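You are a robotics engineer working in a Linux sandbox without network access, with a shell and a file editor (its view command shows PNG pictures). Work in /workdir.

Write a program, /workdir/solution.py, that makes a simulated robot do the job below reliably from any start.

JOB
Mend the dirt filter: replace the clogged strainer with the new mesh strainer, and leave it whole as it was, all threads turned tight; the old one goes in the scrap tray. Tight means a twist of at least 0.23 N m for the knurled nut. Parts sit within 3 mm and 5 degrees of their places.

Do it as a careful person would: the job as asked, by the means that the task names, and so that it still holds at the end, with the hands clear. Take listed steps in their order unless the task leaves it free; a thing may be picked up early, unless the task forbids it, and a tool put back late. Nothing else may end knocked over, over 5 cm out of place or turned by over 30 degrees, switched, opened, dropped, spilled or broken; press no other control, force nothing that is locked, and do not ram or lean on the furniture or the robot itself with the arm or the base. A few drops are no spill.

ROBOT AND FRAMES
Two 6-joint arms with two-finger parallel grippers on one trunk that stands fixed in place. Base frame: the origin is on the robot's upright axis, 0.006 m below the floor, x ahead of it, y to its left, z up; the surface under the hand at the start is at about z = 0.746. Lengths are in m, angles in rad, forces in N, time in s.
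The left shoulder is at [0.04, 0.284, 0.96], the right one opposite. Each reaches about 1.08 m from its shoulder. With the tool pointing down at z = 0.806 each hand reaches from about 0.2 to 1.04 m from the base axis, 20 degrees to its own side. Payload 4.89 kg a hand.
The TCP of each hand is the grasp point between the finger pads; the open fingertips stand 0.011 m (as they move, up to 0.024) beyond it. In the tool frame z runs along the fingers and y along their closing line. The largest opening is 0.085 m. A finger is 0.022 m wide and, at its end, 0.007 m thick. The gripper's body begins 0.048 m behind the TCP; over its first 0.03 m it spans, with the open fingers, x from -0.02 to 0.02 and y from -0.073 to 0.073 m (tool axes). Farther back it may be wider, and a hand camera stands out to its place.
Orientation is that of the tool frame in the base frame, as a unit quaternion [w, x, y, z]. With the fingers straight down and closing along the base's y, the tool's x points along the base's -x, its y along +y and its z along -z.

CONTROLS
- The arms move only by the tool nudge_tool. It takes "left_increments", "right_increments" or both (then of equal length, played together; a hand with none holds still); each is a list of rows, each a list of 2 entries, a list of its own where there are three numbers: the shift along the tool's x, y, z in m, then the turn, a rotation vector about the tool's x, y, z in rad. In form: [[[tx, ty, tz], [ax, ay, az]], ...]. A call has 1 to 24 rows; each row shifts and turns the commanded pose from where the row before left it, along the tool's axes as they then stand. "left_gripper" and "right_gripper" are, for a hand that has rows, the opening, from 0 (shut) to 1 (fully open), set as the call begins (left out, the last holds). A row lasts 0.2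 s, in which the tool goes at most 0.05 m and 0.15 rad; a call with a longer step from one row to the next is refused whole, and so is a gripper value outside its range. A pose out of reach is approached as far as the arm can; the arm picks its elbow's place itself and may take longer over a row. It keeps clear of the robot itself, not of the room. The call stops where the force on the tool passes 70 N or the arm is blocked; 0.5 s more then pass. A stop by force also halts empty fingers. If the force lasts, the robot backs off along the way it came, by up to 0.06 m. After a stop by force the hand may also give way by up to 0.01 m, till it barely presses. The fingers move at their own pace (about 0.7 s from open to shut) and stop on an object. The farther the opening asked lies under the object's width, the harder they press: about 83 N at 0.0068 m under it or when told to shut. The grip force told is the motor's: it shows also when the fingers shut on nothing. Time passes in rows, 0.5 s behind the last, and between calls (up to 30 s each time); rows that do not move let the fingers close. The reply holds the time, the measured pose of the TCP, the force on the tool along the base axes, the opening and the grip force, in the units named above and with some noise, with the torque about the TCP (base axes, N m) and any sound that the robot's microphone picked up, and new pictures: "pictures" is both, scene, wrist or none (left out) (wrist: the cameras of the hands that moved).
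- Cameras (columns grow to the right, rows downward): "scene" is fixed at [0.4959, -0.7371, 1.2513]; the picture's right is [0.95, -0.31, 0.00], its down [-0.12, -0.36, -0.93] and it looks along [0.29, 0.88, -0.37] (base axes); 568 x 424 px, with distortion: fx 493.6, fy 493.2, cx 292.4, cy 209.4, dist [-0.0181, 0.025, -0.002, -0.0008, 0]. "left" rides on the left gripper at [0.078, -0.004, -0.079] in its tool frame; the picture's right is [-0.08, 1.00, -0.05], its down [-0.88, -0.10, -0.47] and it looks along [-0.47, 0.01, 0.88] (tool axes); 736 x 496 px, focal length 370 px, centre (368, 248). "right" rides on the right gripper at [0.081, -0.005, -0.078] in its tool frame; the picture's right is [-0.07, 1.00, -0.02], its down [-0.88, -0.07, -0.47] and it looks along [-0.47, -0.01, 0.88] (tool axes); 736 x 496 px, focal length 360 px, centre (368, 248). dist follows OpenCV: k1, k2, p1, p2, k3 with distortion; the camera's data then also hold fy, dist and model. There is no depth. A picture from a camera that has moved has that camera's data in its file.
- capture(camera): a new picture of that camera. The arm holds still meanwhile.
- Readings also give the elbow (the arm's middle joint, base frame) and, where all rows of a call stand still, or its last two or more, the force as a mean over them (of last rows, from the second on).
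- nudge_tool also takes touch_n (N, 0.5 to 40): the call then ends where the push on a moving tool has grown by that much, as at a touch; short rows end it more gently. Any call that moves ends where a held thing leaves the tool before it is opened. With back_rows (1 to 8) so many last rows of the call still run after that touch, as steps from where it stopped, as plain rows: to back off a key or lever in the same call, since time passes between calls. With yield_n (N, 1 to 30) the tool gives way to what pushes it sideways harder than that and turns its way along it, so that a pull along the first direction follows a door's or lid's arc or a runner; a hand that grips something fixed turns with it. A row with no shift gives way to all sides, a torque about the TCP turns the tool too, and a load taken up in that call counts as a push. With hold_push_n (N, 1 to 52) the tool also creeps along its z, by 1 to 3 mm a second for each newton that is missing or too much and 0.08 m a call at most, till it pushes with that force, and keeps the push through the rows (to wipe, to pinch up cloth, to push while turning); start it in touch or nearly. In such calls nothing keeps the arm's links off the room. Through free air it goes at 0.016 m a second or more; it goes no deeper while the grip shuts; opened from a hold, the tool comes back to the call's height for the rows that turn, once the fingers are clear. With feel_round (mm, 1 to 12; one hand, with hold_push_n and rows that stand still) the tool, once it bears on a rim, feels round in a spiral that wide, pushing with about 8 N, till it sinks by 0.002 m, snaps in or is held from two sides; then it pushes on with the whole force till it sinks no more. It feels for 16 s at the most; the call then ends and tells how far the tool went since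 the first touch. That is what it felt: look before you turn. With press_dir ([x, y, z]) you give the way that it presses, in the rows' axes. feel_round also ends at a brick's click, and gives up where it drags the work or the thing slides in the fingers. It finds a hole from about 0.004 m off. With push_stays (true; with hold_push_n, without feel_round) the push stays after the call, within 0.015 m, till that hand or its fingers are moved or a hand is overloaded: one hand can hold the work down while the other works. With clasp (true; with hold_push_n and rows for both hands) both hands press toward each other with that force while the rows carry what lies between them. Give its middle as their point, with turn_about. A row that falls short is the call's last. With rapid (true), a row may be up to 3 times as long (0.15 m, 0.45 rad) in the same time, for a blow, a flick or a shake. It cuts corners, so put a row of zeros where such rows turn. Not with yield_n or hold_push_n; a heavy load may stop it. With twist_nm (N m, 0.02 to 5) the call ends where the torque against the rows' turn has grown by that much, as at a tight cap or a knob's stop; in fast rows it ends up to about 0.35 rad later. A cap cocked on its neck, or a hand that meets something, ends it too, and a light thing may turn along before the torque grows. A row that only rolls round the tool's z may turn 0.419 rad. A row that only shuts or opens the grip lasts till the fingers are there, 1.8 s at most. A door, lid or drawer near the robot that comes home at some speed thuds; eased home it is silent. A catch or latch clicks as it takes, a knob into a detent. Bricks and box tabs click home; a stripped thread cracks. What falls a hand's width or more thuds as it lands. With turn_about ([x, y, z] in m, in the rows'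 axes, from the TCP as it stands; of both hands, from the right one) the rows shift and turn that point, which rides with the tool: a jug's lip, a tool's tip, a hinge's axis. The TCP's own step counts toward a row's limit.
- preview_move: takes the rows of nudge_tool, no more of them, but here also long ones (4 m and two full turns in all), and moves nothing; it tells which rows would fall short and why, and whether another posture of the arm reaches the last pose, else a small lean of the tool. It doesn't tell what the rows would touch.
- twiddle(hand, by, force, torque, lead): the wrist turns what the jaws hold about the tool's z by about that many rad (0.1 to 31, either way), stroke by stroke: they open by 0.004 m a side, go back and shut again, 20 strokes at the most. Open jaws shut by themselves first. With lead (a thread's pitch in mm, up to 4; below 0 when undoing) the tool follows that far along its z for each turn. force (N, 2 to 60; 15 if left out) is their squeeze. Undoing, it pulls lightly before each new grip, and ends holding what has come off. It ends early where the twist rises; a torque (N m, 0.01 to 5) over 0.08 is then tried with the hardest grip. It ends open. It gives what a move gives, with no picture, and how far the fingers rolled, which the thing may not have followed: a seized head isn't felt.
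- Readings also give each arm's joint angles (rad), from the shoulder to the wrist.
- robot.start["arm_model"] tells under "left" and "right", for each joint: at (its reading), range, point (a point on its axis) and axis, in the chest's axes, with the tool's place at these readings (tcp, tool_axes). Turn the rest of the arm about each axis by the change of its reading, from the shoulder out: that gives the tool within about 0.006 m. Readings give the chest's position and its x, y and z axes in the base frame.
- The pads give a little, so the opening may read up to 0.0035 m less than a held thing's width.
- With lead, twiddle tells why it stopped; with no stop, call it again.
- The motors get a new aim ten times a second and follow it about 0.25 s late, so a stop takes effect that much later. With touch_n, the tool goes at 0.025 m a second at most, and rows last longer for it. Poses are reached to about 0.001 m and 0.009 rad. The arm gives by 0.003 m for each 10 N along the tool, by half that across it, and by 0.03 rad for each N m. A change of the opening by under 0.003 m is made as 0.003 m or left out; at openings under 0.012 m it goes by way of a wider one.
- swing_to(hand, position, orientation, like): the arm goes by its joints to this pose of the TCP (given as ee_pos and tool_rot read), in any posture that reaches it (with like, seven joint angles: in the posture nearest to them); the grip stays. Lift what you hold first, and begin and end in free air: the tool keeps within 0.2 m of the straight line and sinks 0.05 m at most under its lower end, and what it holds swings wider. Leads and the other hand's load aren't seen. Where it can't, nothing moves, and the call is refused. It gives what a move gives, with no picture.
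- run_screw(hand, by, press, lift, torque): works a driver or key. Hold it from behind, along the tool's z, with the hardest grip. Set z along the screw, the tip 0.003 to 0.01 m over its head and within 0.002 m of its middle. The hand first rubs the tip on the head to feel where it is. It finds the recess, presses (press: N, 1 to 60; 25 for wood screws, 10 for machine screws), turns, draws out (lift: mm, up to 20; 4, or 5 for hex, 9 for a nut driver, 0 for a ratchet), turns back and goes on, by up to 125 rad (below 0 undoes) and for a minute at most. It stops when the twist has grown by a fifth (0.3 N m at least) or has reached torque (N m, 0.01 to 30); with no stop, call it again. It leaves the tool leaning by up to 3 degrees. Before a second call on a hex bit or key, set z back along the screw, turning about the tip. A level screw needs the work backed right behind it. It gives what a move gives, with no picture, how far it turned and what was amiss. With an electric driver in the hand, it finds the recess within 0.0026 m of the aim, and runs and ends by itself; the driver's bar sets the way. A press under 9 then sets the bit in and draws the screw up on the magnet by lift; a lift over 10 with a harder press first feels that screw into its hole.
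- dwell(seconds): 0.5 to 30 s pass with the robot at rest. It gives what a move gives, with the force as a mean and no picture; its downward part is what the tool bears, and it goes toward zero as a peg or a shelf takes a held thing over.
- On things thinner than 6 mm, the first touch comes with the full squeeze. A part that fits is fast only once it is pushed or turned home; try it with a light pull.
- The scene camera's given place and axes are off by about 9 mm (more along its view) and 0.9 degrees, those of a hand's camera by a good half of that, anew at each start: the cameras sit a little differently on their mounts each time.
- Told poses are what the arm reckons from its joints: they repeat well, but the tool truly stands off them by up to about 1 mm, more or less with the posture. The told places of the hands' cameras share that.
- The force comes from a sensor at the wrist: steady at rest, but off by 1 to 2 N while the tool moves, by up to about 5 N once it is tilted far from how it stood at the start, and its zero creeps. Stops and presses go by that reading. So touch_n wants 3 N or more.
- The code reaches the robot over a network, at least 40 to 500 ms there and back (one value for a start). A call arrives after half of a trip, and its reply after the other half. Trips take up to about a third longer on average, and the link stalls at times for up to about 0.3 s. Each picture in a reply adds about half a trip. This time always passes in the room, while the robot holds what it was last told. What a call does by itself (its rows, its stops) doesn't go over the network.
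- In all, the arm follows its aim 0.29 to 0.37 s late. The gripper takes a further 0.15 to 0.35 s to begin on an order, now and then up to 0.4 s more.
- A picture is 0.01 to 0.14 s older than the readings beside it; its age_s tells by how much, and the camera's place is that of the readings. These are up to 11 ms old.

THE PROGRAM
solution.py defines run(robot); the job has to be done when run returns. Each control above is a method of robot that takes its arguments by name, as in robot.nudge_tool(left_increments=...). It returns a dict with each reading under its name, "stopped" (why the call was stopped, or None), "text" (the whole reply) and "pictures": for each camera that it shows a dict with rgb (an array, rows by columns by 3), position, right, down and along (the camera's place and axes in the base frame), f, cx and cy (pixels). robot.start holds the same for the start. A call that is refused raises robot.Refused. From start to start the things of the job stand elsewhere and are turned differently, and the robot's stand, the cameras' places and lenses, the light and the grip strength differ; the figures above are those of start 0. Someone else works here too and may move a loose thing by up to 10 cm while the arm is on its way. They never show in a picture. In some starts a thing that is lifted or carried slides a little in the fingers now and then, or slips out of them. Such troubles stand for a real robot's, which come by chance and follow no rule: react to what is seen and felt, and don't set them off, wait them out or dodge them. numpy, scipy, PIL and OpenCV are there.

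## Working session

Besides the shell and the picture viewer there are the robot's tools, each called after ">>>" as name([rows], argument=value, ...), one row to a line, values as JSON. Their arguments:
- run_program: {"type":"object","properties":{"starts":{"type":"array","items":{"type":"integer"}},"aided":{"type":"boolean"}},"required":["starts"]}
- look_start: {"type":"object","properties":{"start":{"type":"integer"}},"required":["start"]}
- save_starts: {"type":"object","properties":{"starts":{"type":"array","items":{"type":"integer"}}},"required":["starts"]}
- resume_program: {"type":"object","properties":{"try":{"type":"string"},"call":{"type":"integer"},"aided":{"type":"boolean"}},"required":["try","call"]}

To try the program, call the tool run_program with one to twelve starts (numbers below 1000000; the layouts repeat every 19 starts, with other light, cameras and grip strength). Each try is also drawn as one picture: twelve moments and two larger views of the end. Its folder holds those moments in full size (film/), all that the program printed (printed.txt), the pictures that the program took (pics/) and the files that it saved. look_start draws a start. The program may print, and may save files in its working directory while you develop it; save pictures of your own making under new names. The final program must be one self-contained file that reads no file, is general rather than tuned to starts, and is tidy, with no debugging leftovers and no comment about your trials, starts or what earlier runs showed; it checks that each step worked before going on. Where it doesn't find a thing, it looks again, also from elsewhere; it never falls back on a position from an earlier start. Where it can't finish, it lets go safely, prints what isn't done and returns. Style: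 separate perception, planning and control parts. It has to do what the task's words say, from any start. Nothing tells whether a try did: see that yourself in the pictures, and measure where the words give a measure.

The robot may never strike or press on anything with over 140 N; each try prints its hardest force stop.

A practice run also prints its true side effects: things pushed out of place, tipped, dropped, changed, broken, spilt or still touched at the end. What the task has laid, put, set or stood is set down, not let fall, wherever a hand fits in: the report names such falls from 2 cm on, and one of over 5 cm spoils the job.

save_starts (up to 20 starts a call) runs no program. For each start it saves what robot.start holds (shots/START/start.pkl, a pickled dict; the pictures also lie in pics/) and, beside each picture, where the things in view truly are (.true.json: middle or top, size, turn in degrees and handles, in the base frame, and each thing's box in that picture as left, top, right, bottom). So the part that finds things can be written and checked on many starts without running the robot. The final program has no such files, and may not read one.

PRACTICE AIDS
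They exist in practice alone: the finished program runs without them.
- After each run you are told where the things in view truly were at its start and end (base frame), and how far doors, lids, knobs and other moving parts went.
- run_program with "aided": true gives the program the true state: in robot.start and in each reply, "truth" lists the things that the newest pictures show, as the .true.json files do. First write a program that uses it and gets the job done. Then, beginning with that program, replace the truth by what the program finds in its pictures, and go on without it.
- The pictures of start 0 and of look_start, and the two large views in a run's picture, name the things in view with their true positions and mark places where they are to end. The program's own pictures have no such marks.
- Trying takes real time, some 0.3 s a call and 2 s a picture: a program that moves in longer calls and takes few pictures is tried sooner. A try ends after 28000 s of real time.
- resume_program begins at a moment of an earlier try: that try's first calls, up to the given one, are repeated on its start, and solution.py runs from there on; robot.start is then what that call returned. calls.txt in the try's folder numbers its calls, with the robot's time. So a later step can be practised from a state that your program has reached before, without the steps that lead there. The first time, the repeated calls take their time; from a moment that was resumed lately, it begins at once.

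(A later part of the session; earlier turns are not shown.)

```bash
cd /workdir/dev && cat p1_model.py p2a_view.py
```

```text
"""Mend the dirt filter: strip it, swap the strainer, build it up again and tighten the nut.

The file has five parts: shapes, perception, planning, control and the job itself.
"""
from copy import copy
from dataclasses import dataclass, replace
from functools import cached_property
from itertools import combinations, product

import cv2
import numpy as np
from scipy import ndimage
from scipy.optimize import least_squares
from scipy.spatial.transform import Rotation

# ======================================================================================
# Shapes
# ======================================================================================

X, Y, UP = np.eye(3)
JAW_MAX = 0.085
PALM = 0.048

# Heights on the filter above the table, at nominal size.
ROD_TOP, SEAT_RIM = 0.154, 0.06
SEAT = {"new strainer": 0.044, "old strainer": 0.044, "insert": 0.099, "bowl": 0.044,
        "ring": 0.128, "nut": 0.142}
PLATE = np.array([0.07, 0.045])
LEAFLET = np.array([0.18, 0.39, 0.25])
TRAY_RIM, TRAY_FLOOR = 0.03, 0.004


class Trouble(Exception):
    """A step did not work."""


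def unit(v):
    return v / np.maximum(np.linalg.norm(v, axis=-1, keepdims=True), 1e-12)


def turn(vector):
    return Rotation.from_rotvec(vector).as_matrix()


def rotvec(matrix):
    return Rotation.from_matrix(matrix).as_rotvec()


def level(angle):
    """The level direction with this heading."""
    return np.array([np.cos(angle), np.sin(angle), 0.0])


def at_height(point, z):
    return np.array([point[0], point[1], z])


def level_distance(points, point):
    return np.linalg.norm((points - point)[..., :2], axis=-1)


def pointing_down(yaw=0.0, lean=0.0):
    """Tool axes with the camera facing along yaw and the fingers leaning that way."""
    return turn(UP * yaw) @ turn(-Y * lean) @ np.diag([-1.0, 1.0, -1.0])


def fingertip(gap):
    """How far the fingertips stand beyond the TCP at this opening."""
    return float(np.interp(gap, [0.025, 0.036, 0.045, 0.06, 0.073, 0.085],
                           [0.0237, 0.0229, 0.0218, 0.0187, 0.0152, 0.0108]))


def frame_round(axis):
    """Two unit vectors square to an axis and to each other."""
    first = unit(np.cross(axis, X if abs(axis[0]) < 0.8 else Y))
    return first, np.cross(axis, first)


def box_corners(*spans):
    return np.array(np.meshgrid(*spans)).reshape(len(spans), -1).T


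@dataclass(frozen=True)
class Shape:
    """A round part: a stack of drums (radius, foot, top), with heights taken from its middle.

    bores are the radii of its openings at foot and top, and marks those of circles on its faces.
    width is what the jaws span; colours holds the share of it that each of its colours covers.
    """

    colours: dict
    drums: np.ndarray
    bores: np.ndarray
    marks: np.ndarray
    width: float
    reversible: bool

    @classmethod
    def of(cls, colours, drums, bores, width, marks=(), reversible=False):
        """From sizes in millimetres, with heights taken from the foot."""
        drums = np.array(drums, float)
        drums[:, 1:] -= drums[-1, 2] / 2
        return cls(colours, drums, np.array(bores), np.array(marks), width, reversible).scaled(0.001)

    def scaled(self, scale):
        return replace(self, **{size: getattr(self, size) * scale for size in ("drums", "bores", "marks", "width")})

    @property
    def colour(self):
        return next(iter(self.colours))

    @property
    def half(self):
        return self.drums[-1, 2]

    @property
    def radius(self):
        return self.drums[:, 0].max()

    def depth(self, axis):
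        """How far the part reaches below its middle with its axis this way."""
        side = np.sqrt(max(0.0, 1 - axis[2] ** 2))
        return max(r * side - z * axis[2] for r, *ends in self.drums for z in ends)


STRAINER = [(17.9, 0, 5), (17.5, 5, 55), (17.9, 55, 60)]
BOWL = [(27.7, 0, 82), (26, 82, 84)]
SHAPES = {
    "nut": Shape.of({"brass": 0.6}, [(10.5, 0, 4), (15.4, 4, 15), (14.7, 15, 16)], (4.3, 4.3), 32),
    "ring": Shape.of({"red": 0.3}, [(21, 0, 14)], (4.6, 4.6), 42, (7.8, 17.2), reversible=True),
    "bowl": Shape.of({"dark": 0.6}, BOWL, (24.5, 4.6), 56),
    "bowl with ring": Shape.of({"dark": 0.35, "red": 0.06}, BOWL + [(21, 84, 98)], (24.5, 4.6), 56, (7.8, 17.2)),
    "insert": Shape.of({"blue": 0.6}, [(14.3, 0, 5), (21, 5, 8), (13, 8, 22)], (4.6, 4.6), 24),
    "old strainer": Shape.of({"brown": 0.6}, STRAINER, (14.7, 14.7), 36, reversible=True),
    "new strainer": Shape.of({"mesh": 0.35}, STRAINER, (14.7, 14.7), 36, reversible=True),
}


@dataclass(frozen=True)
class Place:
    """The middle of a round part and the way its top points."""

    middle: np.ndarray
    axis: np.ndarray

    def from_tool(self, pos, rot):
        return Place(pos + rot @ self.middle, rot @ self.axis)

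    def in_tool(self, pos, rot):
        return Place(rot.T @ (self.middle - pos), rot.T @ self.axis)

    @property
    def tilt(self):
        return np.arccos(np.clip(self.axis[2], -1, 1))


@dataclass(frozen=True)
class Block:
    """An upright box on the table, its outline widened all round by a rounding."""

    foot: np.ndarray
    heading: float
    half: np.ndarray
    height: float
    rounding: float = 0.0

    def away(self, points):
        """Level distance of points from the block; below zero inside it."""
        over = np.abs(((points - self.foot) @ turn(UP * self.heading))[..., :2]) - self.half
        return np.linalg.norm(np.maximum(over, 0), axis=-1) + np.minimum(over.max(-1), 0) - self.rounding

    def piece(self, offset, half, height, rounding=0.0):
        """Another block, placed in this one's axes."""
        foot = self.foot + turn(UP * self.heading) @ [*offset, 0]
        return Block(foot, self.heading, np.array(half, float), height, rounding)

    def hull(self):
        corners = box_corners([-1, 1], [-1, 1], [0, 1]) * [*self.half, self.height]
        spokes = self.rounding * np.array([level(a) for a in np.arange(12) * np.pi / 6])
        return self.foot + (corners[:, None] + spokes).reshape(-1, 3) @ turn(UP * self.heading).T


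def hull_points(shape, place):
    first, second = frame_round(place.axis)
    angles = np.linspace(0, 2 * np.pi, 24, endpoint=False)[:, None]
    spokes = np.cos(angles) * first + np.sin(angles) * second
    return np.vstack([place.middle + r * spokes + z * place.axis for r, *ends in shape.drums for z in ends])


# ======================================================================================
# Perception
# ======================================================================================

AS_EXPECTED, FAIRLY_SURE, CERTAIN = 0.4, 0.6, 0.78


def ramp(value, low, high):
    return np.clip((value - low) / (high - low), 0, 1).astype(np.float32)


def blur(image, sigma):
    return cv2.GaussianBlur(image, (0, 0), sigma)


def sample(image, pixels):
    """Values of an image between its pixels; zero outside it."""
    flat = np.clip(pixels.reshape(-1, 2), -1e4, 1e4).astype(np.float32)
    padded = np.resize(flat, (len(flat) // 512 + 1, 512, 2))
    values = cv2.remap(image, padded, None, cv2.INTER_LINEAR)
    return values.reshape(-1, *image.shape[2:])[:len(flat)].reshape(pixels.shape[:-1] + image.shape[2:])


class Mount:
    """How the hand camera truly sits, as a shift and a turn in its told axes."""

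    def __init__(self):
        self.set(np.zeros(6))

    def set(self, error):
        self.error, self.shift, self.turn = error, error[:3], turn(error[3:])


class View:
    """A picture of the hand camera with the hand's pose.

    Its colours are relative to the table's, as seen at the given points or else in most of the picture.
    """

    BINS = 8

    def __init__(self, picture, mount, pos, rot, gap, table=np.zeros((0, 3))):
        self.picture, self.mount, self.pos, self.rot, self.gap = picture, mount, pos, rot, gap
        self.told_eye = np.array(picture["position"], float)
        self.told_axes = np.column_stack([picture[k] for k in ("right", "down", "along")])
        self.focal = np.array([picture["f"], picture.get("fy", picture["f"])], float)
        self.centre = np.array([picture["cx"], picture["cy"]]) - 0.5
        rgb = np.ascontiguousarray(picture["rgb"])
        if picture.get("dist") is not None:
            lens = np.diag([*self.focal, 1.0])
            lens[:2, 2] = self.centre
            rgb = cv2.undistort(rgb, lens, np.array(picture["dist"], float))
        self.clear = np.zeros(rgb.shape[:2], np.float32)
        self.clear[3:-3, 3:-3] = 1
        self._hide_fingers()
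        self.lowest = -np.inf
        self.likes = {}
        pixels = self.project(table[np.linalg.norm((table - pos)[:, :2], axis=1) < 0.3])
        pixels = pixels[sample(self.clear, pixels) > 0.99] if len(pixels) else pixels
        shades = sample(rgb, pixels) if len(pixels) > 200 else rgb[self.clear > 0][::7]
        self.rgb = (rgb / np.maximum(np.median(shades, axis=0), 8)).astype(np.float32)

    def anew(self):
        """The same picture, with the fingers masked by the mount as it is known now."""
        return View(self.picture, self.mount, self.pos, self.rot, self.gap)

    def without(self, *hulls, below=-np.inf):
        """The same picture, heedless of what these bodies hide and of edges below a height."""
        view = copy(self)
        view.lowest = below
        for hull in hulls:
            view.clear = view.clear * ~self.shadow(hull, 1)
        return view

    @property
    def eye(self):
        return self.told_eye + self.told_axes @ self.mount.shift

    @property
    def axes(self):
        return self.told_axes @ self.mount.turn

    def project(self, points):
        local = (points - self.eye) @ self.axes
        return local[..., :2] / np.maximum(local[..., 2:], 1e-3) * self.focal + self.centre

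    def ray(self, pixels):
        flat = (np.asarray(pixels) - self.centre) / self.focal
        return unit(np.concatenate([flat, np.ones_like(flat[..., :1])], -1) @ self.axes.T)

    def on_level(self, pixels, z):
        ray = self.ray(pixels)
        return self.eye + ray * (z - self.eye[2]) / np.minimum(ray[..., 2:], -1e-3)

    def shadow(self, points, grow=0):
        """The pixels covered by the hull of some points."""
        mask = np.zeros(self.clear.shape, np.uint8)
        hull = cv2.convexHull(np.clip(self.project(points), -9999, 9999).round().astype(np.int32))
        cv2.fillConvexPoly(mask, hull, 1)
        return cv2.dilate(mask, np.ones((2 * grow + 1,) * 2, np.uint8)) > 0

    def _hide_fingers(self):
        tip, inner = fingertip(self.gap), self.gap / 2
        pad = box_corners([-0.011, 0.011], [inner, inner + 0.0075], [tip, tip - 0.038])
        back = np.vstack([box_corners([-0.008, 0.008], [inner + 0.007, inner + 0.013], [tip - 0.003]),
                          box_corners([-0.01, 0.01], [inner + 0.007, inner + 0.018], [tip - 0.04])])
        links = np.vstack([box_corners([-0.02, 0.02], [inner + 0.003, inner + 0.013], [tip - 0.039]),
                           box_corners([-0.014, 0.014], [inner + 0.03], [tip - 0.05]),
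                           box_corners([-0.02, 0.02], [0.007, 0.064], [-0.08])])
        for side in (-1, 1):
            for body in (pad, back, links):
                self.clear[self.shadow(self.pos + (body * [1, side, 1]) @ self.rot.T, 3)] = 0

    def likeness(self, colour):
        """How much each pixel looks like a part of this colour, from 0 to 1."""
        if colour not in self.likes:
            self.likes[colour] = self._likeness(colour)
        return self.likes[colour] * self.clear

    def _likeness(self, colour):
        r, g, b = cv2.split(blur(self.rgb, 0.8))
        high, low = np.maximum(np.maximum(r, g), b) + 0.1, np.minimum(np.minimum(r, g), b) + 0.1
        grey = ramp(low / high, 0.6, 0.75)
        if colour == "brass":
            like = ramp((np.minimum(r, g) - b) / high, 0.16, 0.28)
        elif colour == "red":
            like = ramp((r - g - np.maximum(g - b, 0)) / high, 0.25, 0.4)
        elif colour == "blue":
            like = ramp((b - r) / high, 0.15, 0.3)
        elif colour == "brown":
            like = ramp((r - b) / high, 0.08, 0.2) * ramp(-g, -0.8, -0.6) * ramp(-(r - g) / high, -0.5, -0.38)
        elif colour == "dark":
            like = ramp(-g, -0.75, -0.6) * grey
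        elif colour == "paper":
            like = ramp(g, 1.15, 1.3) * grey
        else:
            rough = np.sqrt(blur((g - blur(g, 2)) ** 2, 2))
            like = ramp(rough, 0.05, 0.12) * cv2.erode(grey, np.ones((5, 5), np.uint8))
        return like

    @cached_property
    def slopes(self):
        """The colour's change per pixel, across and down, relative to the brightness there."""
        logs = blur(np.log(self.rgb + 0.35), 0.8)
        return [cv2.Sobel(logs, cv2.CV_32F, *order) / 8 for order in ((1, 0), (0, 1))]

    @cached_property
    def edge_maps(self):
        """For each of a few directions, how near each pixel is to an edge facing that way."""
        dx, dy = self.slopes
        xx, yy, xy = (dx * dx).mean(2), (dy * dy).mean(2), (dx * dy).mean(2)
        strength = np.sqrt(xx + yy)
        crest = ramp(strength, 0.01, 0.035) * ramp(strength / (cv2.dilate(strength, None) + 1e-6), 0.5, 0.9)
        facing = 0.5 * np.arctan2(2 * xy, xx - yy)
        return np.stack([blur(cv2.dilate(crest * self.clear * np.cos(facing - np.float32(angle)) ** 12, None), 1.0)
                         for angle in np.arange(self.BINS) * np.pi / self.BINS])

    @cached_property
    def bare(self):
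        """The pixels that show the bare table: the largest smooth patch of its colour."""
        logs = blur(np.log(self.rgb + 0.35), 1.2)
        slope = np.sqrt(sum((cv2.Sobel(logs, cv2.CV_32F, *order) / 8) ** 2 for order in ((1, 0), (0, 1))).mean(2))
        light = blur(self.rgb, 1.2).mean(2)
        smooth = ((slope < max(0.011, 3.5 * np.median(slope))) & (np.ptp(logs, axis=2) < 0.13)
                  & (light > 0.45) & (light < 1.45) & (self.clear > 0))
        rough, _ = ndimage.label(~smooth)
        smooth |= np.bincount(rough.ravel())[rough] < 12
        disc = cv2.getStructuringElement(cv2.MORPH_ELLIPSE, (9, 9))
        patches, _ = ndimage.label(cv2.erode(smooth.astype(np.uint8), disc))
        largest = 1 + np.bincount(patches.ravel(), minlength=2)[1:].argmax()
        return cv2.dilate((patches == largest).astype(np.uint8), disc).astype(np.float32)


OUTLINE, CREASE, BORE = range(3)


def visible_edges(shape, place, view, count=64):
    """Points on the part's edges in sight, the way each edge faces in the picture, and its kind."""
    frame = np.array([*frame_round(place.axis), place.axis])
    eye = frame @ (view.eye - place.middle)
    angles = (np.arange(count) + 0.5) * 2 * np.pi / count
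    spokes = np.column_stack([np.cos(angles), np.sin(angles), 0 * angles])
    rounds = np.cross(UP, spokes)
    found = []

    def add(points, tangents, outwards, kinds, keep, drum):
        for radius, foot, top in np.delete(shape.drums, drum, 0):
            path = points + unit(eye - points) * np.linspace(0.001, 0.05, 30)[:, None, None]
            keep = keep & ~((np.hypot(path[..., 0], path[..., 1]) < radius)
                            & (path[..., 2] > foot) & (path[..., 2] < top)).any(0)
        found.append(np.column_stack([points, tangents + 0 * points, outwards + 0 * points,
                                      kinds + 0 * keep])[keep])

    for i, (radius, foot, top) in enumerate(shape.drums):
        wall = spokes @ eye > radius
        for z, side in ((foot, -1), (top, 1)):
            last = not 0 <= i + side < len(shape.drums)
            if not last and shape.drums[i + side, 0] > radius:
                add(radius * spokes + z * UP, rounds, spokes, CREASE, wall & (shape.drums[i + side, 0] > 1.1 * radius), i)
                continue
            face = side * (eye[2] - z) > 0
            add(radius * spokes + z * UP, rounds, spokes + side * UP * (not face),
                np.where(wall & face, CREASE, OUTLINE), wall | face, i)
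            if last and side * (eye[2] - z) > 0.2 * np.linalg.norm(eye):
                bore, every_other = shape.bores[int(side > 0)], np.arange(count) % 2 == 0
                add(bore * spokes + z * UP, rounds, spokes, BORE, every_other, i)
                for mark in shape.marks[shape.marks > bore]:
                    add(mark * spokes + z * UP, rounds, spokes, OUTLINE, every_other, i)
        if np.hypot(*eye[:2]) > radius:
            heights = np.linspace(foot, top, int((top - foot) / 0.004) + 2)[1:-1, None]
            for side in (-1, 1):
                spoke = level(np.arctan2(eye[1], eye[0]) + side * np.arccos(radius / np.hypot(*eye[:2])))
                add(radius * spoke + heights * UP, UP, spoke, OUTLINE, np.ones(len(heights), bool), i)
    found = np.vstack(found)
    points = place.middle + found[:, :3] @ frame
    pixels = view.project(points)
    normals = unit(view.project(points + 1e-4 * found[:, 3:6] @ frame) - pixels)[:, ::-1] * [1, -1]
    normals *= np.sign(((view.project(points + 1e-4 * found[:, 6:9] @ frame) - pixels) * normals).sum(1))[:, None]
    seen = (sample(view.clear, pixels) > 0.99) & (points[:, 2] > view.lowest)
    return points[seen], normals[seen], found[seen, 9].astype(int)


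def nearest_edges(view, pixels, normals, kinds, reach):
    """Where the picture has an edge along each normal, and how sure each is."""
    steps = np.arange(-reach - 1, reach + 1.01, 0.25)
    spots = pixels[:, None] + normals[:, None] * steps[:, None]
    profile = sample(view.rgb, spots)
    change = ndimage.gaussian_filter1d(profile, 3, axis=1, order=1, mode="nearest") * 4
    strength = np.sqrt((change ** 2).mean(2))
    strength[kinds == BORE] *= change[kinds == BORE].sum(2) > 0
    contrast = strength / (profile.mean(2) + 0.35)
    peak = (strength >= np.roll(strength, 1, 1)) & (strength > np.roll(strength, -1, 1)) & (np.abs(steps) <= reach)
    merit = peak * sample(view.clear, spots) * np.sqrt(contrast) * np.exp(-0.7 * (steps / reach) ** 2)
    rows, best = np.arange(len(pixels)), np.clip(merit.argmax(1), 1, len(steps) - 2)
    before, here, after = (strength[rows, best + k] for k in (-1, 0, 1))
    offset = steps[best] + 0.125 * np.clip((after - before) / np.maximum(2 * here - before - after, 1e-9), -1, 1)
    return pixels + normals * offset[:, None], ramp(contrast[rows, best], 0.008, 0.03) * (merit[rows, best] > 0)


class EdgeMatch:
    """A part's edges paired with those of one picture."""

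    WEIGHT = np.array([1.0, 0.4, 1.5])

    def __init__(self, shape, place, view, reach):
        self.view = view
        points, self.normals, self.kinds = visible_edges(shape, place, view)
        self.spokes = points - place.middle
        self.pixels, self.sure = nearest_edges(view, view.project(points), self.normals, self.kinds, reach)

    def misses(self, middle, change):
        """The misses in pixels. A bore counts by its centre, since blur changes its seeming size."""
        misses = ((self.view.project(middle + self.spokes @ change.T) - self.pixels) * self.normals).sum(1)
        bore = (self.kinds == BORE) & (self.sure > 0.5)
        if bore.sum() > 20:
            misses[bore] -= np.clip(misses[bore].mean(), -1.5, 1.5)
        return misses

    def residuals(self, middle, change):
        return self.misses(middle, change) * self.sure * self.WEIGHT[self.kinds]

    def agreement(self, middle, change):
        """How well the picture bears out each point of outline and bore."""
        allowed = 0.6 + 0.0005 * self.view.focal[0] / np.linalg.norm(self.view.eye - middle)
        return (self.sure * (np.abs(self.misses(middle, change)) < allowed))[self.kinds != CREASE]


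def fit_place(shape, place, views, shifts=(X, Y), turns=(), sized=False, reaches=(5, 3, 2)):
    """Fit a part to pictures along the given shifts and turns, and in size if asked.

    Gives the place, the share of its edges that the pictures bear out, and the size factor.
    """
    shifts, turns, size = np.reshape(shifts, (-1, 3)), np.reshape(turns, (-1, 3)), 1.0

    def changed(v):
        return (place.middle + 1e-3 * v[:len(shifts)] @ shifts,
                turn(0.02 * v[len(shifts):-1] @ turns) * (1 + 0.01 * v[-1] * sized))

    def residuals(v):
        return np.concatenate([match.residuals(*changed(v)) for match in matches] + [0.1 * v])

    for reach in reaches:
        matches = [EdgeMatch(shape.scaled(size), place, view, reach) for view in views]
        best = least_squares(residuals, np.zeros(len(shifts) + len(turns) + 1), loss="cauchy",
                             f_scale=reach / 4, max_nfev=15).x
        middle, change = changed(best)
        place, size = Place(middle, unit(change @ place.axis)), size * np.linalg.norm(change[0])
    agree = np.concatenate([match.agreement(middle, change) for match in matches])
    return place, agree.sum() / max(len(agree), 25), size


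def nut_tops(view):
    """Pixels that may be the middle of the nut's top: dark spots in brass with red nearby."""
    brass = view.likeness("brass") * blur(view.rgb[..., 0], 0.8)
    bright = brass > np.maximum(0.72 * cv2.dilate(brass, np.ones((41, 41), np.uint8)), 0.6)
    red_near = cv2.dilate(blur(view.likeness("red"), 1.5), np.ones((141, 141), np.uint8)) > 0.6
    labels, count = ndimage.label(ndimage.binary_fill_holes(bright) & ~bright & red_near)
    index = [i for i in range(1, count + 1) if (labels == i).sum() >= 8]
    return np.reshape(ndimage.center_of_mass(labels > 0, labels, index), (-1, 2))[:, ::-1]


def find_nut_top(views):
    """The top of the nut on the whole filter, roughly, from two or more views; or None."""
    spots = [nut_tops(view) for view in views]
    best, best_score = None, 1.05
    for i, j in combinations(range(len(views)), 2):
        for a, b in product(views[i].ray(spots[i]), views[j].ray(spots[j])):
            if a @ b > 0.985:
                continue
            far = np.linalg.lstsq(np.column_stack([a, -b]), views[j].eye - views[i].eye, rcond=None)[0]
            point = (views[i].eye + far[0] * a + views[j].eye + far[1] * b) / 2
            score = 0.0
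            for view, pixels in zip(views, spots):
                miss = np.linalg.norm(pixels - view.project(point), axis=1)
                if min(far) > 0.1 and len(miss) and miss.min() < 18:
                    top = view.on_level(pixels[miss.argmin()], point[2])
                    score += stack_likeness(view, top)
            if score > best_score:
                best, best_score = point, score
    return best


def stack_likeness(view, top):
    """How well the picture shows nut, ring and bowl under this point."""
    covered, shares = view.clear < 0.5, []
    for name in ("nut", "ring", "bowl"):
        shape = SHAPES[name]
        drop = SEAT["nut"] + 2 * SHAPES["nut"].half - SEAT[name] - shape.half
        mask = view.shadow(hull_points(shape, Place(top - drop * UP, UP)))
        shares.append(view.likeness(shape.colour)[mask & ~covered].sum() / max((mask & ~covered).sum(), 20))
        covered |= mask
    return float(np.prod(ramp(np.array(shares), 0.1, np.array([0.6, 0.35, 0.6]))))


def calibrate(mount, views, top, felt=False):
    """Set the mount's error from views all round the nut. Gives the nut's top and the miss in pixels.

    The top's height is kept if it has been felt.
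    """
    def shifted(v):
        return top + 1e-3 * v[6:] * [1, 1, not felt]

    def residuals(v):
        mount.set(v[:6] * [1e-3, 1e-3, 1e-3, 2e-3, 2e-3, 2e-3])
        misses = [(view.project(shifted(v)) - pixel) * (0.3 if felt and view.rot[2, 2] > -0.99 else 1.0)
                  for view, pixel in seen]
        return np.concatenate(misses + [0.04 * v[:6]])

    spots, best = [nut_tops(view) for view in views], np.zeros(9)
    for loss, softness in (("soft_l1", 10), ("soft_l1", 1), ("cauchy", 1), ("cauchy", 0.5)):
        seen = []
        for view, pixels in zip(views, spots):
            away = np.linalg.norm(pixels - view.project(shifted(best)), axis=1)
            if len(away) and away.min() < 90:
                seen.append((view, bore_centre(view, pixels[away.argmin()], shifted(best)[2])))
        if len(seen) < 2:
            raise Trouble("the nut is not in sight from above the filter")
        best = least_squares(residuals, best, loss=loss, f_scale=softness).x
    return shifted(best), np.percentile(np.abs(residuals(best)[:-6]), 70)


def bore_centre(view, pixel, z):
    """The exact pixel of the middle of the nut's bore, from a rough one."""
    nut = SHAPES["nut"]
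    for reach in (3, 2):
        match = EdgeMatch(nut, Place(view.on_level(pixel, z) - nut.half * UP, UP), view, reach)
        rim = view.on_level(match.pixels[(match.kinds == BORE) & (match.sure > 0.5)], z)[:, :2]
        if len(rim) > 12:
            circle = least_squares(lambda c: np.linalg.norm(rim - c[:2], axis=1) - c[2],
                                   [*rim.mean(0), nut.bores[1]], loss="cauchy", f_scale=1e-4).x
            pixel = view.project(at_height(circle, z))
    return pixel
```

```bash
cd /workdir/dev && cat p2b_scene.py
```

```text
def edge_support(view, pixels, normals):
    """How well the picture has edges at these pixels (last but one axis) that face along the normals."""
    bins = np.round(np.arctan2(normals[:, 1], normals[:, 0]) * View.BINS / np.pi).astype(int) % View.BINS
    spots = np.clip(pixels + 0.5, 0, np.array(view.clear.shape[::-1]) - 1).astype(np.int32)
    return view.edge_maps[bins, spots[..., 1], spots[..., 0]]


class Grid:
    """Square cells over the table."""

    CELL = 0.005

    def __init__(self, middle, reach=0.75):
        self.middle, self.corner = middle, middle[:2] - reach
        steps = np.arange(0, 2 * reach, self.CELL)
        self.points = np.stack(np.meshgrid(self.corner[0] + steps, self.corner[1] + steps, middle[2],
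                                           indexing="ij"), -1)[:, :, 0]

    def read(self, layer, points):
        index = np.clip(np.round((points[..., :2] - self.corner) / self.CELL), 0, len(layer) - 1).astype(int)
        return layer[index[..., 0], index[..., 1]]

    def bare(self, views, height=0.0):
        """Cells through which, at this height, some view sees the bare table."""
        return np.any([sample(view.bare, view.project(self.points + height * UP)) > 0.5 for view in views], 0)

    def inset(self, layer):
        """How far each cell lies inside a region."""
        return ndimage.distance_transform_edt(layer) * self.CELL


def find_plate(views, foot, scale):
    """The filter's blue base plate."""
    half = PLATE * scale
    ends = box_corners([-0.93, -0.8, 0.8, 0.93], [-0.9, -0.75, -0.6, 0.6, 0.75, 0.9], [1]) * [*half, 0.008]
    blues = [view.likeness("blue") for view in views]
    headings = np.radians(np.arange(0, 180, 1.0))
    scores = [sum(sample(blue, view.project(foot + ends @ turn(UP * heading).T)).sum()
                  for view, blue in zip(views, blues)) for heading in headings]
    return Block(foot, headings[ndimage.gaussian_filter1d(scores, 4, mode="wrap").argmax()], half, 0.009 * scale)


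def find_leaflet(views, grid):
    """The leaflet's stand, from the longest straight border between paper and table; or None.

    Its heading points from that border to its back.
    """
    bare = grid.bare(views)
    paper = np.zeros_like(bare)
    for view in views:
        white = cv2.morphologyEx((view.likeness("paper") > 0.5).astype(np.uint8), cv2.MORPH_CLOSE, np.ones((7, 7)))
        patches, _ = ndimage.label(ndimage.binary_fill_holes(white) & (view.bare < 0.5))
        ink = np.bincount(patches.ravel(), (view.likeness("red") + view.likeness("blue")).ravel())
        printed = ((ink[patches] > 300) & (patches > 0)).astype(np.float32)
        paper |= sample(printed, view.project(grid.points)) > 0.5
    paper &= ~bare
    border = grid.points[paper & (grid.inset(~bare) < 0.012)]
    if len(border) < 30:
        return None
    nearest = min(border - grid.middle, key=np.linalg.norm)
    lines = []
    for heading in np.arctan2(nearest[1], nearest[0]) + np.radians(np.arange(-40, 41)):
        depths = border @ level(heading)
        votes, edges = np.histogram(depths, np.arange(depths.min() - 0.008, depths.max() + 0.012, 0.004))
        front = edges[np.convolve(votes, [1, 1, 1], "same").argmax()] + 0.002
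        on = border[np.abs(depths - front) < 0.006]
        lines.append((on[grid.read(paper, on + 0.03 * level(heading))], heading, front - 0.003))
    on, heading, front = max(lines, key=lambda line: len(line[0]))
    if len(on) < 20:
        return None
    across = level(heading + np.pi / 2)
    low, high = np.percentile(on @ across, [0, 100])
    half_width = max(high - low, 2 * LEAFLET[1] - (high - low)) / 2
    middle = (front + LEAFLET[0] / 2) * level(heading) + (low + high) / 2 * across
    return Block(at_height(middle, grid.middle[2]), heading, np.array([LEAFLET[0] / 2, half_width]), LEAFLET[2])


def find_tray(views, grid, taken):
    """The tray: a box of about its size, with bare table round it, where nothing else is known; or None."""
    solid = ~grid.bare(views) & ~grid.bare(views, TRAY_RIM)
    core = grid.inset(solid & ~taken) > 0.04
    blobs, count = ndimage.label(core)
    best, best_share = None, 0.6
    for i in range(1, count + 1):
        away = grid.inset(blobs != i)
        middle, size, degrees = cv2.minAreaRect(grid.points[away <= 0.04][:, :2].astype(np.float32))
        share = (~solid | taken)[(away > 0.055) & (away < 0.07)].mean()
        if 0.085 < min(size) and max(size) < 0.2 and share > best_share:
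            best = Block(at_height(middle, grid.middle[2]), np.radians(degrees), np.array(size) / 2, TRAY_RIM)
            best_share = share
    return best


def colour_spots(shape, views, grid, heights, allowed, count):
    """The likeliest middles of a part, by its colour in all views that should see it."""
    likes = []
    for view in views:
        size = view.focal[0] * shape.radius / (view.eye[2] - grid.middle[2])
        likes.append(blur(view.likeness(shape.colour) * (1 - view.bare), 0.5 * size))
    cells = grid.points[~grid.bare(views, heights[0]) | (np.linalg.norm(grid.points - grid.middle, axis=2) < 0.05)]
    points = (cells[:, None] + np.outer(heights, UP)).reshape(-1, 3)
    pixels = [view.project(points) for view in views]
    sees = np.array([sample(view.clear, at) for view, at in zip(views, pixels)])
    votes = np.array([np.sqrt(sample(like, at)) - 2 * sample(view.bare, at)
                      for view, like, at in zip(views, likes, pixels)])
    scores = (votes * sees).sum(0) / (sees.sum(0) + 0.5)
    points, scores, spots = points[scores > 0.25], scores[scores > 0.25], []
    scores = scores * allowed(points)
    while len(spots) < count and scores.any():
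        spots.append(points[scores.argmax()])
        scores[np.linalg.norm((points - spots[-1])[:, :2], axis=1) < 0.02] = 0
    return spots


def match_near(shape, place, views, offsets):
    """The shift among those given that best lays the part's edges on those of the pictures."""
    total, weight = np.zeros(len(offsets)), 20.0
    for view in views:
        points, normals, kinds = visible_edges(shape, place, view, 32)
        pixels = view.project(points) + (view.project(place.middle + offsets) - view.project(place.middle))[:, None]
        total += edge_support(view, pixels, normals) @ EdgeMatch.WEIGHT[kinds]
        weight += EdgeMatch.WEIGHT[kinds].sum()
    return total.max() / weight, Place(place.middle + offsets[total.argmax()], place.axis)


def looks_right(shape, place, views):
    """How well the colours bear out a place: the part's own within its outline, and dark in its bore."""
    shares, darks = [], []
    for view in views:
        body = view.shadow(hull_points(shape.scaled(0.92), place)) & (view.clear > 0)
        facing = unit(view.eye - place.middle) @ place.axis
        end = np.sign(facing) * shape.half
        mouth = replace(shape, drums=np.array([[0.8 * shape.bores[int(facing > 0)], end, end]]))
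        bore = view.shadow(hull_points(mouth, place)) & (view.clear > 0)
        shares.append([(view.likeness(colour) * (1 - view.bare))[body & ~bore] for colour in shape.colours])
        if abs(facing) > 0.6 and bore.sum() > 10 and (body & ~bore).any():
            darks.append(np.percentile(view.rgb[bore].max(1), 25) / np.percentile(view.rgb[body & ~bore].max(1), 75))
    shares = np.concatenate(shares, axis=1)
    cover = shares.sum(1) / max(shares.shape[1], 100) / list(shape.colours.values())
    return float(ramp(cover, 0.33, 1.0).prod() * ramp(-np.median(darks or [0]), -1.1, -0.7))


def best_fit(shape, views, guesses, offsets, shifts, tilting=False, keep=4):
    """Search round each guess and refine the best few. Gives the best place and how sure it is."""
    rough = sorted((match_near(shape, guess, views, offsets) for guess in guesses), key=lambda found: -found[0])
    best = guesses[0], 0.0
    for _, place in rough[:keep]:
        place, share, _ = fit_place(shape, place, views, shifts, frame_round(place.axis) if tilting else ())
        sure = share * looks_right(shape, place, views)
        if sure > best[1]:
            best = place, sure
    return best


def spread(reach, step):
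    return np.arange(-round(reach / step), round(reach / step) + 1) * step


def find_shifted(shape, views, place, reach=0.015):
    """The part as it is thought to lie, but maybe shifted a little over the table."""
    return best_fit(shape, views, [place], box_corners(*[spread(reach, 0.001)] * 2, [0]), (X, Y))


def find_fallen(shape, views, spot, floor=None):
    """The part near a spot in any attitude: resting at this height, or at any if none is given."""
    axes = [np.cos(tilt) * UP + np.sin(tilt) * level(heading)
            for tilt in np.radians(np.arange(0, 91 if shape.reversible else 181, 15))
            for heading in np.linspace(0, 2 * np.pi, max(1, round(28 * np.sin(tilt))), endpoint=False)]
    reach = 0.008 + 0.3 * shape.half
    if floor is None:
        guesses = [Place(spot, axis) for axis in axes]
        offsets = box_corners(*[spread(reach, reach / 5)] * 3)
    else:
        guesses = [Place(at_height(spot, floor + shape.depth(axis)), axis) for axis in axes]
        offsets = box_corners(*[spread(reach + 0.004, 0.0015)] * 2, [0])
    return best_fit(shape, views, guesses, offsets, (X, Y, UP), tilting=True, keep=8)


def find_in_hand(shape, view, hold):
    """The part between the fingers, in the tool's axes. It is taken as slid, or turned, only on good grounds."""
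    def pitched(angle):
        return Place(hold.middle, turn(Y * angle) @ hold.axis).from_tool(view.pos, view.rot)

    def fitted(place, turns, doubt):
        place, share, _ = fit_place(shape, place, [view], view.rot.T, turns, reaches=(5, 3, 2, 2))
        return place.in_tool(view.pos, view.rot), share - doubt

    steps = spread(0.012, 0.001)
    offsets = box_corners(steps, [0], steps) @ view.rot.T
    slid = match_near(shape, pitched(0), [view], offsets)[1]
    turned = max((match_near(shape, pitched(angle), [view], offsets) for angle in spread(0.6, 0.06)),
                 key=lambda found: found[0])[1]
    return max(fitted(pitched(0), (), 0), fitted(slid, (), 0.04), fitted(turned, view.rot[:, 1], 0.14),
               key=lambda fit: fit[1])


@dataclass(frozen=True)
class Sighting:
    """Where pictures show a part, how sure that is, and which of the shapes it has."""

    place: Place = None
    sure: float = 0.0
    form: str = ""


def surest(sightings):
    return max(sightings, key=lambda sighting: sighting.sure * (0.85 if sighting.form == "bowl" else 1))


class World:
    """What is known of the things on the table.

    The magnet ring clings to the bowl, so the two count as one part unless they come apart.
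    """

    def __init__(self, foot, scale):
        self.foot, self.scale, self.grid = foot, scale, Grid(foot)
        self.plate = self.leaflet = self.tray = None
        self.table = self.vacant = np.zeros(self.grid.points.shape[:2], bool)
        self.stack = ["old strainer", "insert", "bowl", "nut"]
        self.loose = {}
        self.held = self.hold = None
        self.ring_on_bowl = True

    @property
    def floor(self):
        return self.foot[2]

    @property
    def rod_top(self):
        return self.floor + ROD_TOP * self.scale

    def set_floor(self, height, scale):
        self.foot, self.scale = at_height(self.foot, height), scale
        self.grid = Grid(self.foot)
        self.plate, self.leaflet, self.tray = (block and replace(block, foot=at_height(block.foot, height))
                                               for block in (self.plate, self.leaflet, self.tray))
        for name, place in self.loose.items():
            axis = UP if place.tilt < 0.2 else place.axis
            self.loose[name] = Place(at_height(place.middle, height + self.shape(name).depth(axis)), axis)

    def lift(self, name):
        """Note that a part is no longer where it was."""
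        self.loose.pop(name, None)
        self.stack = [other for other in self.stack if other != name]

    def forms(self, name):
        """The shapes that a part may have, the expected one first."""
        return ["bowl with ring", "bowl"] if name == "bowl" and self.ring_on_bowl else [name]

    def shape(self, name, form=None):
        return SHAPES[form or self.forms(name)[0]].scaled(self.scale)

    def seat(self, name, form=None):
        return Place(self.foot + (SEAT[name] * self.scale + self.shape(name, form).half) * UP, UP)

    def knows(self, name):
        return name in (*self.stack, *self.loose, self.held) or (name == "ring" and self.ring_on_bowl)

    def note(self, name, sighting):
        """Take a loose part's place from a sighting. One that is all but flat on the table is just so."""
        self.ring_on_bowl &= sighting.form != "bowl"
        shape, middle, axis = self.shape(name), sighting.place.middle, sighting.place.axis
        if shape.reversible and axis[2] < 0:
            axis = -axis
        if abs(axis[2]) > 0.992 and middle[2] - shape.half < self.floor + 0.0025:
            middle, axis = at_height(middle, self.floor + shape.half), np.sign(axis[2]) * UP
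        self.loose[name] = Place(middle, axis)

    def stands(self, name):
        """Whether a loose part stands upright on the table."""
        place = self.loose[name]
        return place.tilt < 0.01 and place.middle[2] - self.shape(name).half < self.floor + 0.001

    def in_tray(self, name):
        """Whether a loose part is down in the tray, within its rim."""
        hull = hull_points(self.shape(name), self.loose[name])
        return self.tray.away(hull).max() < 0.003 and hull[:, 2].min() < self.floor + TRAY_RIM / 2

    def load(self):
        """Points round the held part, in the tool's axes."""
        return hull_points(self.shape(self.held), self.hold) if self.held else np.zeros((0, 3))

    def part_block(self, name, place):
        shape, upright = self.shape(name), abs(place.axis[2])
        half = [shape.half * np.hypot(*place.axis[:2]), shape.radius * (1 - upright)]
        return Block(at_height(place.middle, self.floor), np.arctan2(place.axis[1], place.axis[0]), np.array(half),
                     place.middle[2] + shape.depth(-place.axis) - self.floor, shape.radius * upright)

    def blocks(self, without=None):
        """Everything that stands on the table, as blocks."""
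        s = self.scale
        blocks = [self.plate, self.plate.piece((0, 0), (0.078 * s, 0.016 * s), 0.042 * s),
                  self.plate.piece((0, 0), (0.058 * s, 0.021 * s), 0.046 * s),
                  self.plate.piece((0, 0), (0, 0), 0.052 * s, 0.033 * s),
                  self.plate.piece((0, 0), (0, 0), ROD_TOP * s, 0.004 * s)]
        places = {**{name: self.seat(name) for name in self.stack}, **self.loose}
        blocks += [self.part_block(name, place) for name, place in places.items() if name != without]
        if self.tray:
            long, wide = self.tray.half
            blocks.append(self.tray.piece((0, 0), self.tray.half, TRAY_FLOOR))
            for side in (-1, 1):
                blocks.append(self.tray.piece((side * (long - 0.002), 0), (0.004, wide), TRAY_RIM + 0.002))
                blocks.append(self.tray.piece((0, side * (wide - 0.002)), (long, 0.004), TRAY_RIM + 0.002))
        if self.leaflet:
            deep, wide = self.leaflet.half
            for share in np.arange(12) / 12:
                back = 0.7 * deep * share
                blocks.append(self.leaflet.piece((back, 0), (deep - back, wide), (share + 1 / 12) * LEAFLET[2]))
        return blocks

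    def support(self, point, without=None):
        """The height of what is under a point."""
        return self.floor + max([b.height for b in self.blocks(without) if b.away(point) < 0], default=0.0)

    def is_empty(self, points, without=None):
        return ~np.any([(b.away(points) < 0) & (points[..., 2] < self.floor + b.height)
                        for b in self.blocks(without)], 0)

    def unhidden(self, views, point, without=None):
        """The views with whatever stands between the camera and this point masked out."""
        blocks = [block for block in self.blocks(without) if block.height > 0.012]
        nearer = [point + 0.002 * unit(at_height(view.eye - point, 0)) for view in views]
        return [view.without(*[block.hull() for block in blocks if 0 < block.away(near) < block.away(point)])
                for view, near in zip(views, nearer)]

    def survey(self, views):
        """Note the bare table, the leaflet and the tray where the views show them."""
        self.vacant = self.grid.bare(views)
        self.table = self.table | self.vacant
        self.leaflet = find_leaflet(views, self.grid) or self.leaflet
        if not self.tray:
            taken = np.any([block.away(self.grid.points) < 0.012 for block in self.blocks("old strainer")], 0)
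            self.tray = find_tray(views, self.grid, taken)

    def gone(self, view):
        """The things in whose place this view shows the bare table."""
        bare = self.grid.points[self.grid.bare([view])]
        gone = [name for name, place in self.loose.items()
                if (self.part_block(name, place).away(bare) < -0.007).sum() > 3 + 12 * (abs(place.axis[2]) < 0.9)]
        return gone + ["tray"] * bool(self.tray and (self.tray.away(bare) < -0.015).sum() > 9)

    def find_on_rod(self, name, views):
        """The part on the rod, at its seat or above it."""
        sightings = []
        for form in self.forms(name):
            shape, seat = self.shape(name, form), self.seat(name, form)
            top = seat.middle + shape.half * UP
            rod = [Block(top, 0.0, np.zeros(2), self.rod_top - top[2], 0.0042).hull()] * int(self.rod_top > top[2])
            seen = [view.without(*rod, below=self.floor + SEAT_RIM * self.scale) for view in views]
            lifts = np.arange(-0.002, self.rod_top + 0.02 - top[2], 0.0005)
            place, sure = best_fit(shape, seen, [seat], np.outer(lifts, UP), (X, Y, UP))
            sightings.append(Sighting(place, sure * (np.linalg.norm((place.middle - top)[:2]) < 0.003), form))
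        return surest(sightings)

    def find(self, name, views, region):
        """Search the views for a loose part, among the points that region accepts."""
        def allowed(points):
            return self.is_empty(points, name) & region(points)

        def standing(shape, seen, spot):
            return find_shifted(shape, seen, Place(at_height(spot, self.floor + shape.half), UP))

        def resting(shape, seen, spot):
            return find_fallen(shape, seen, spot, self.support(spot, name))

        best, usual = Sighting(), self.shape(name)
        heights = np.arange(min(usual.half, usual.radius), ROD_TOP + 0.02, 0.007)
        for search, levels, count in ((standing, [usual.half], 4), (resting, heights, 3), (find_fallen, heights, 2)):
            for spot in colour_spots(usual, views, self.grid, levels, allowed, count):
                seen = self.unhidden(views, spot, name)
                best = surest([best] + [Sighting(*search(self.shape(name, form), seen, spot), form)
                                        for form in self.forms(name)])
                if best.sure > CERTAIN and (usual.reversible or search is not standing):
                    return best
        return best
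```

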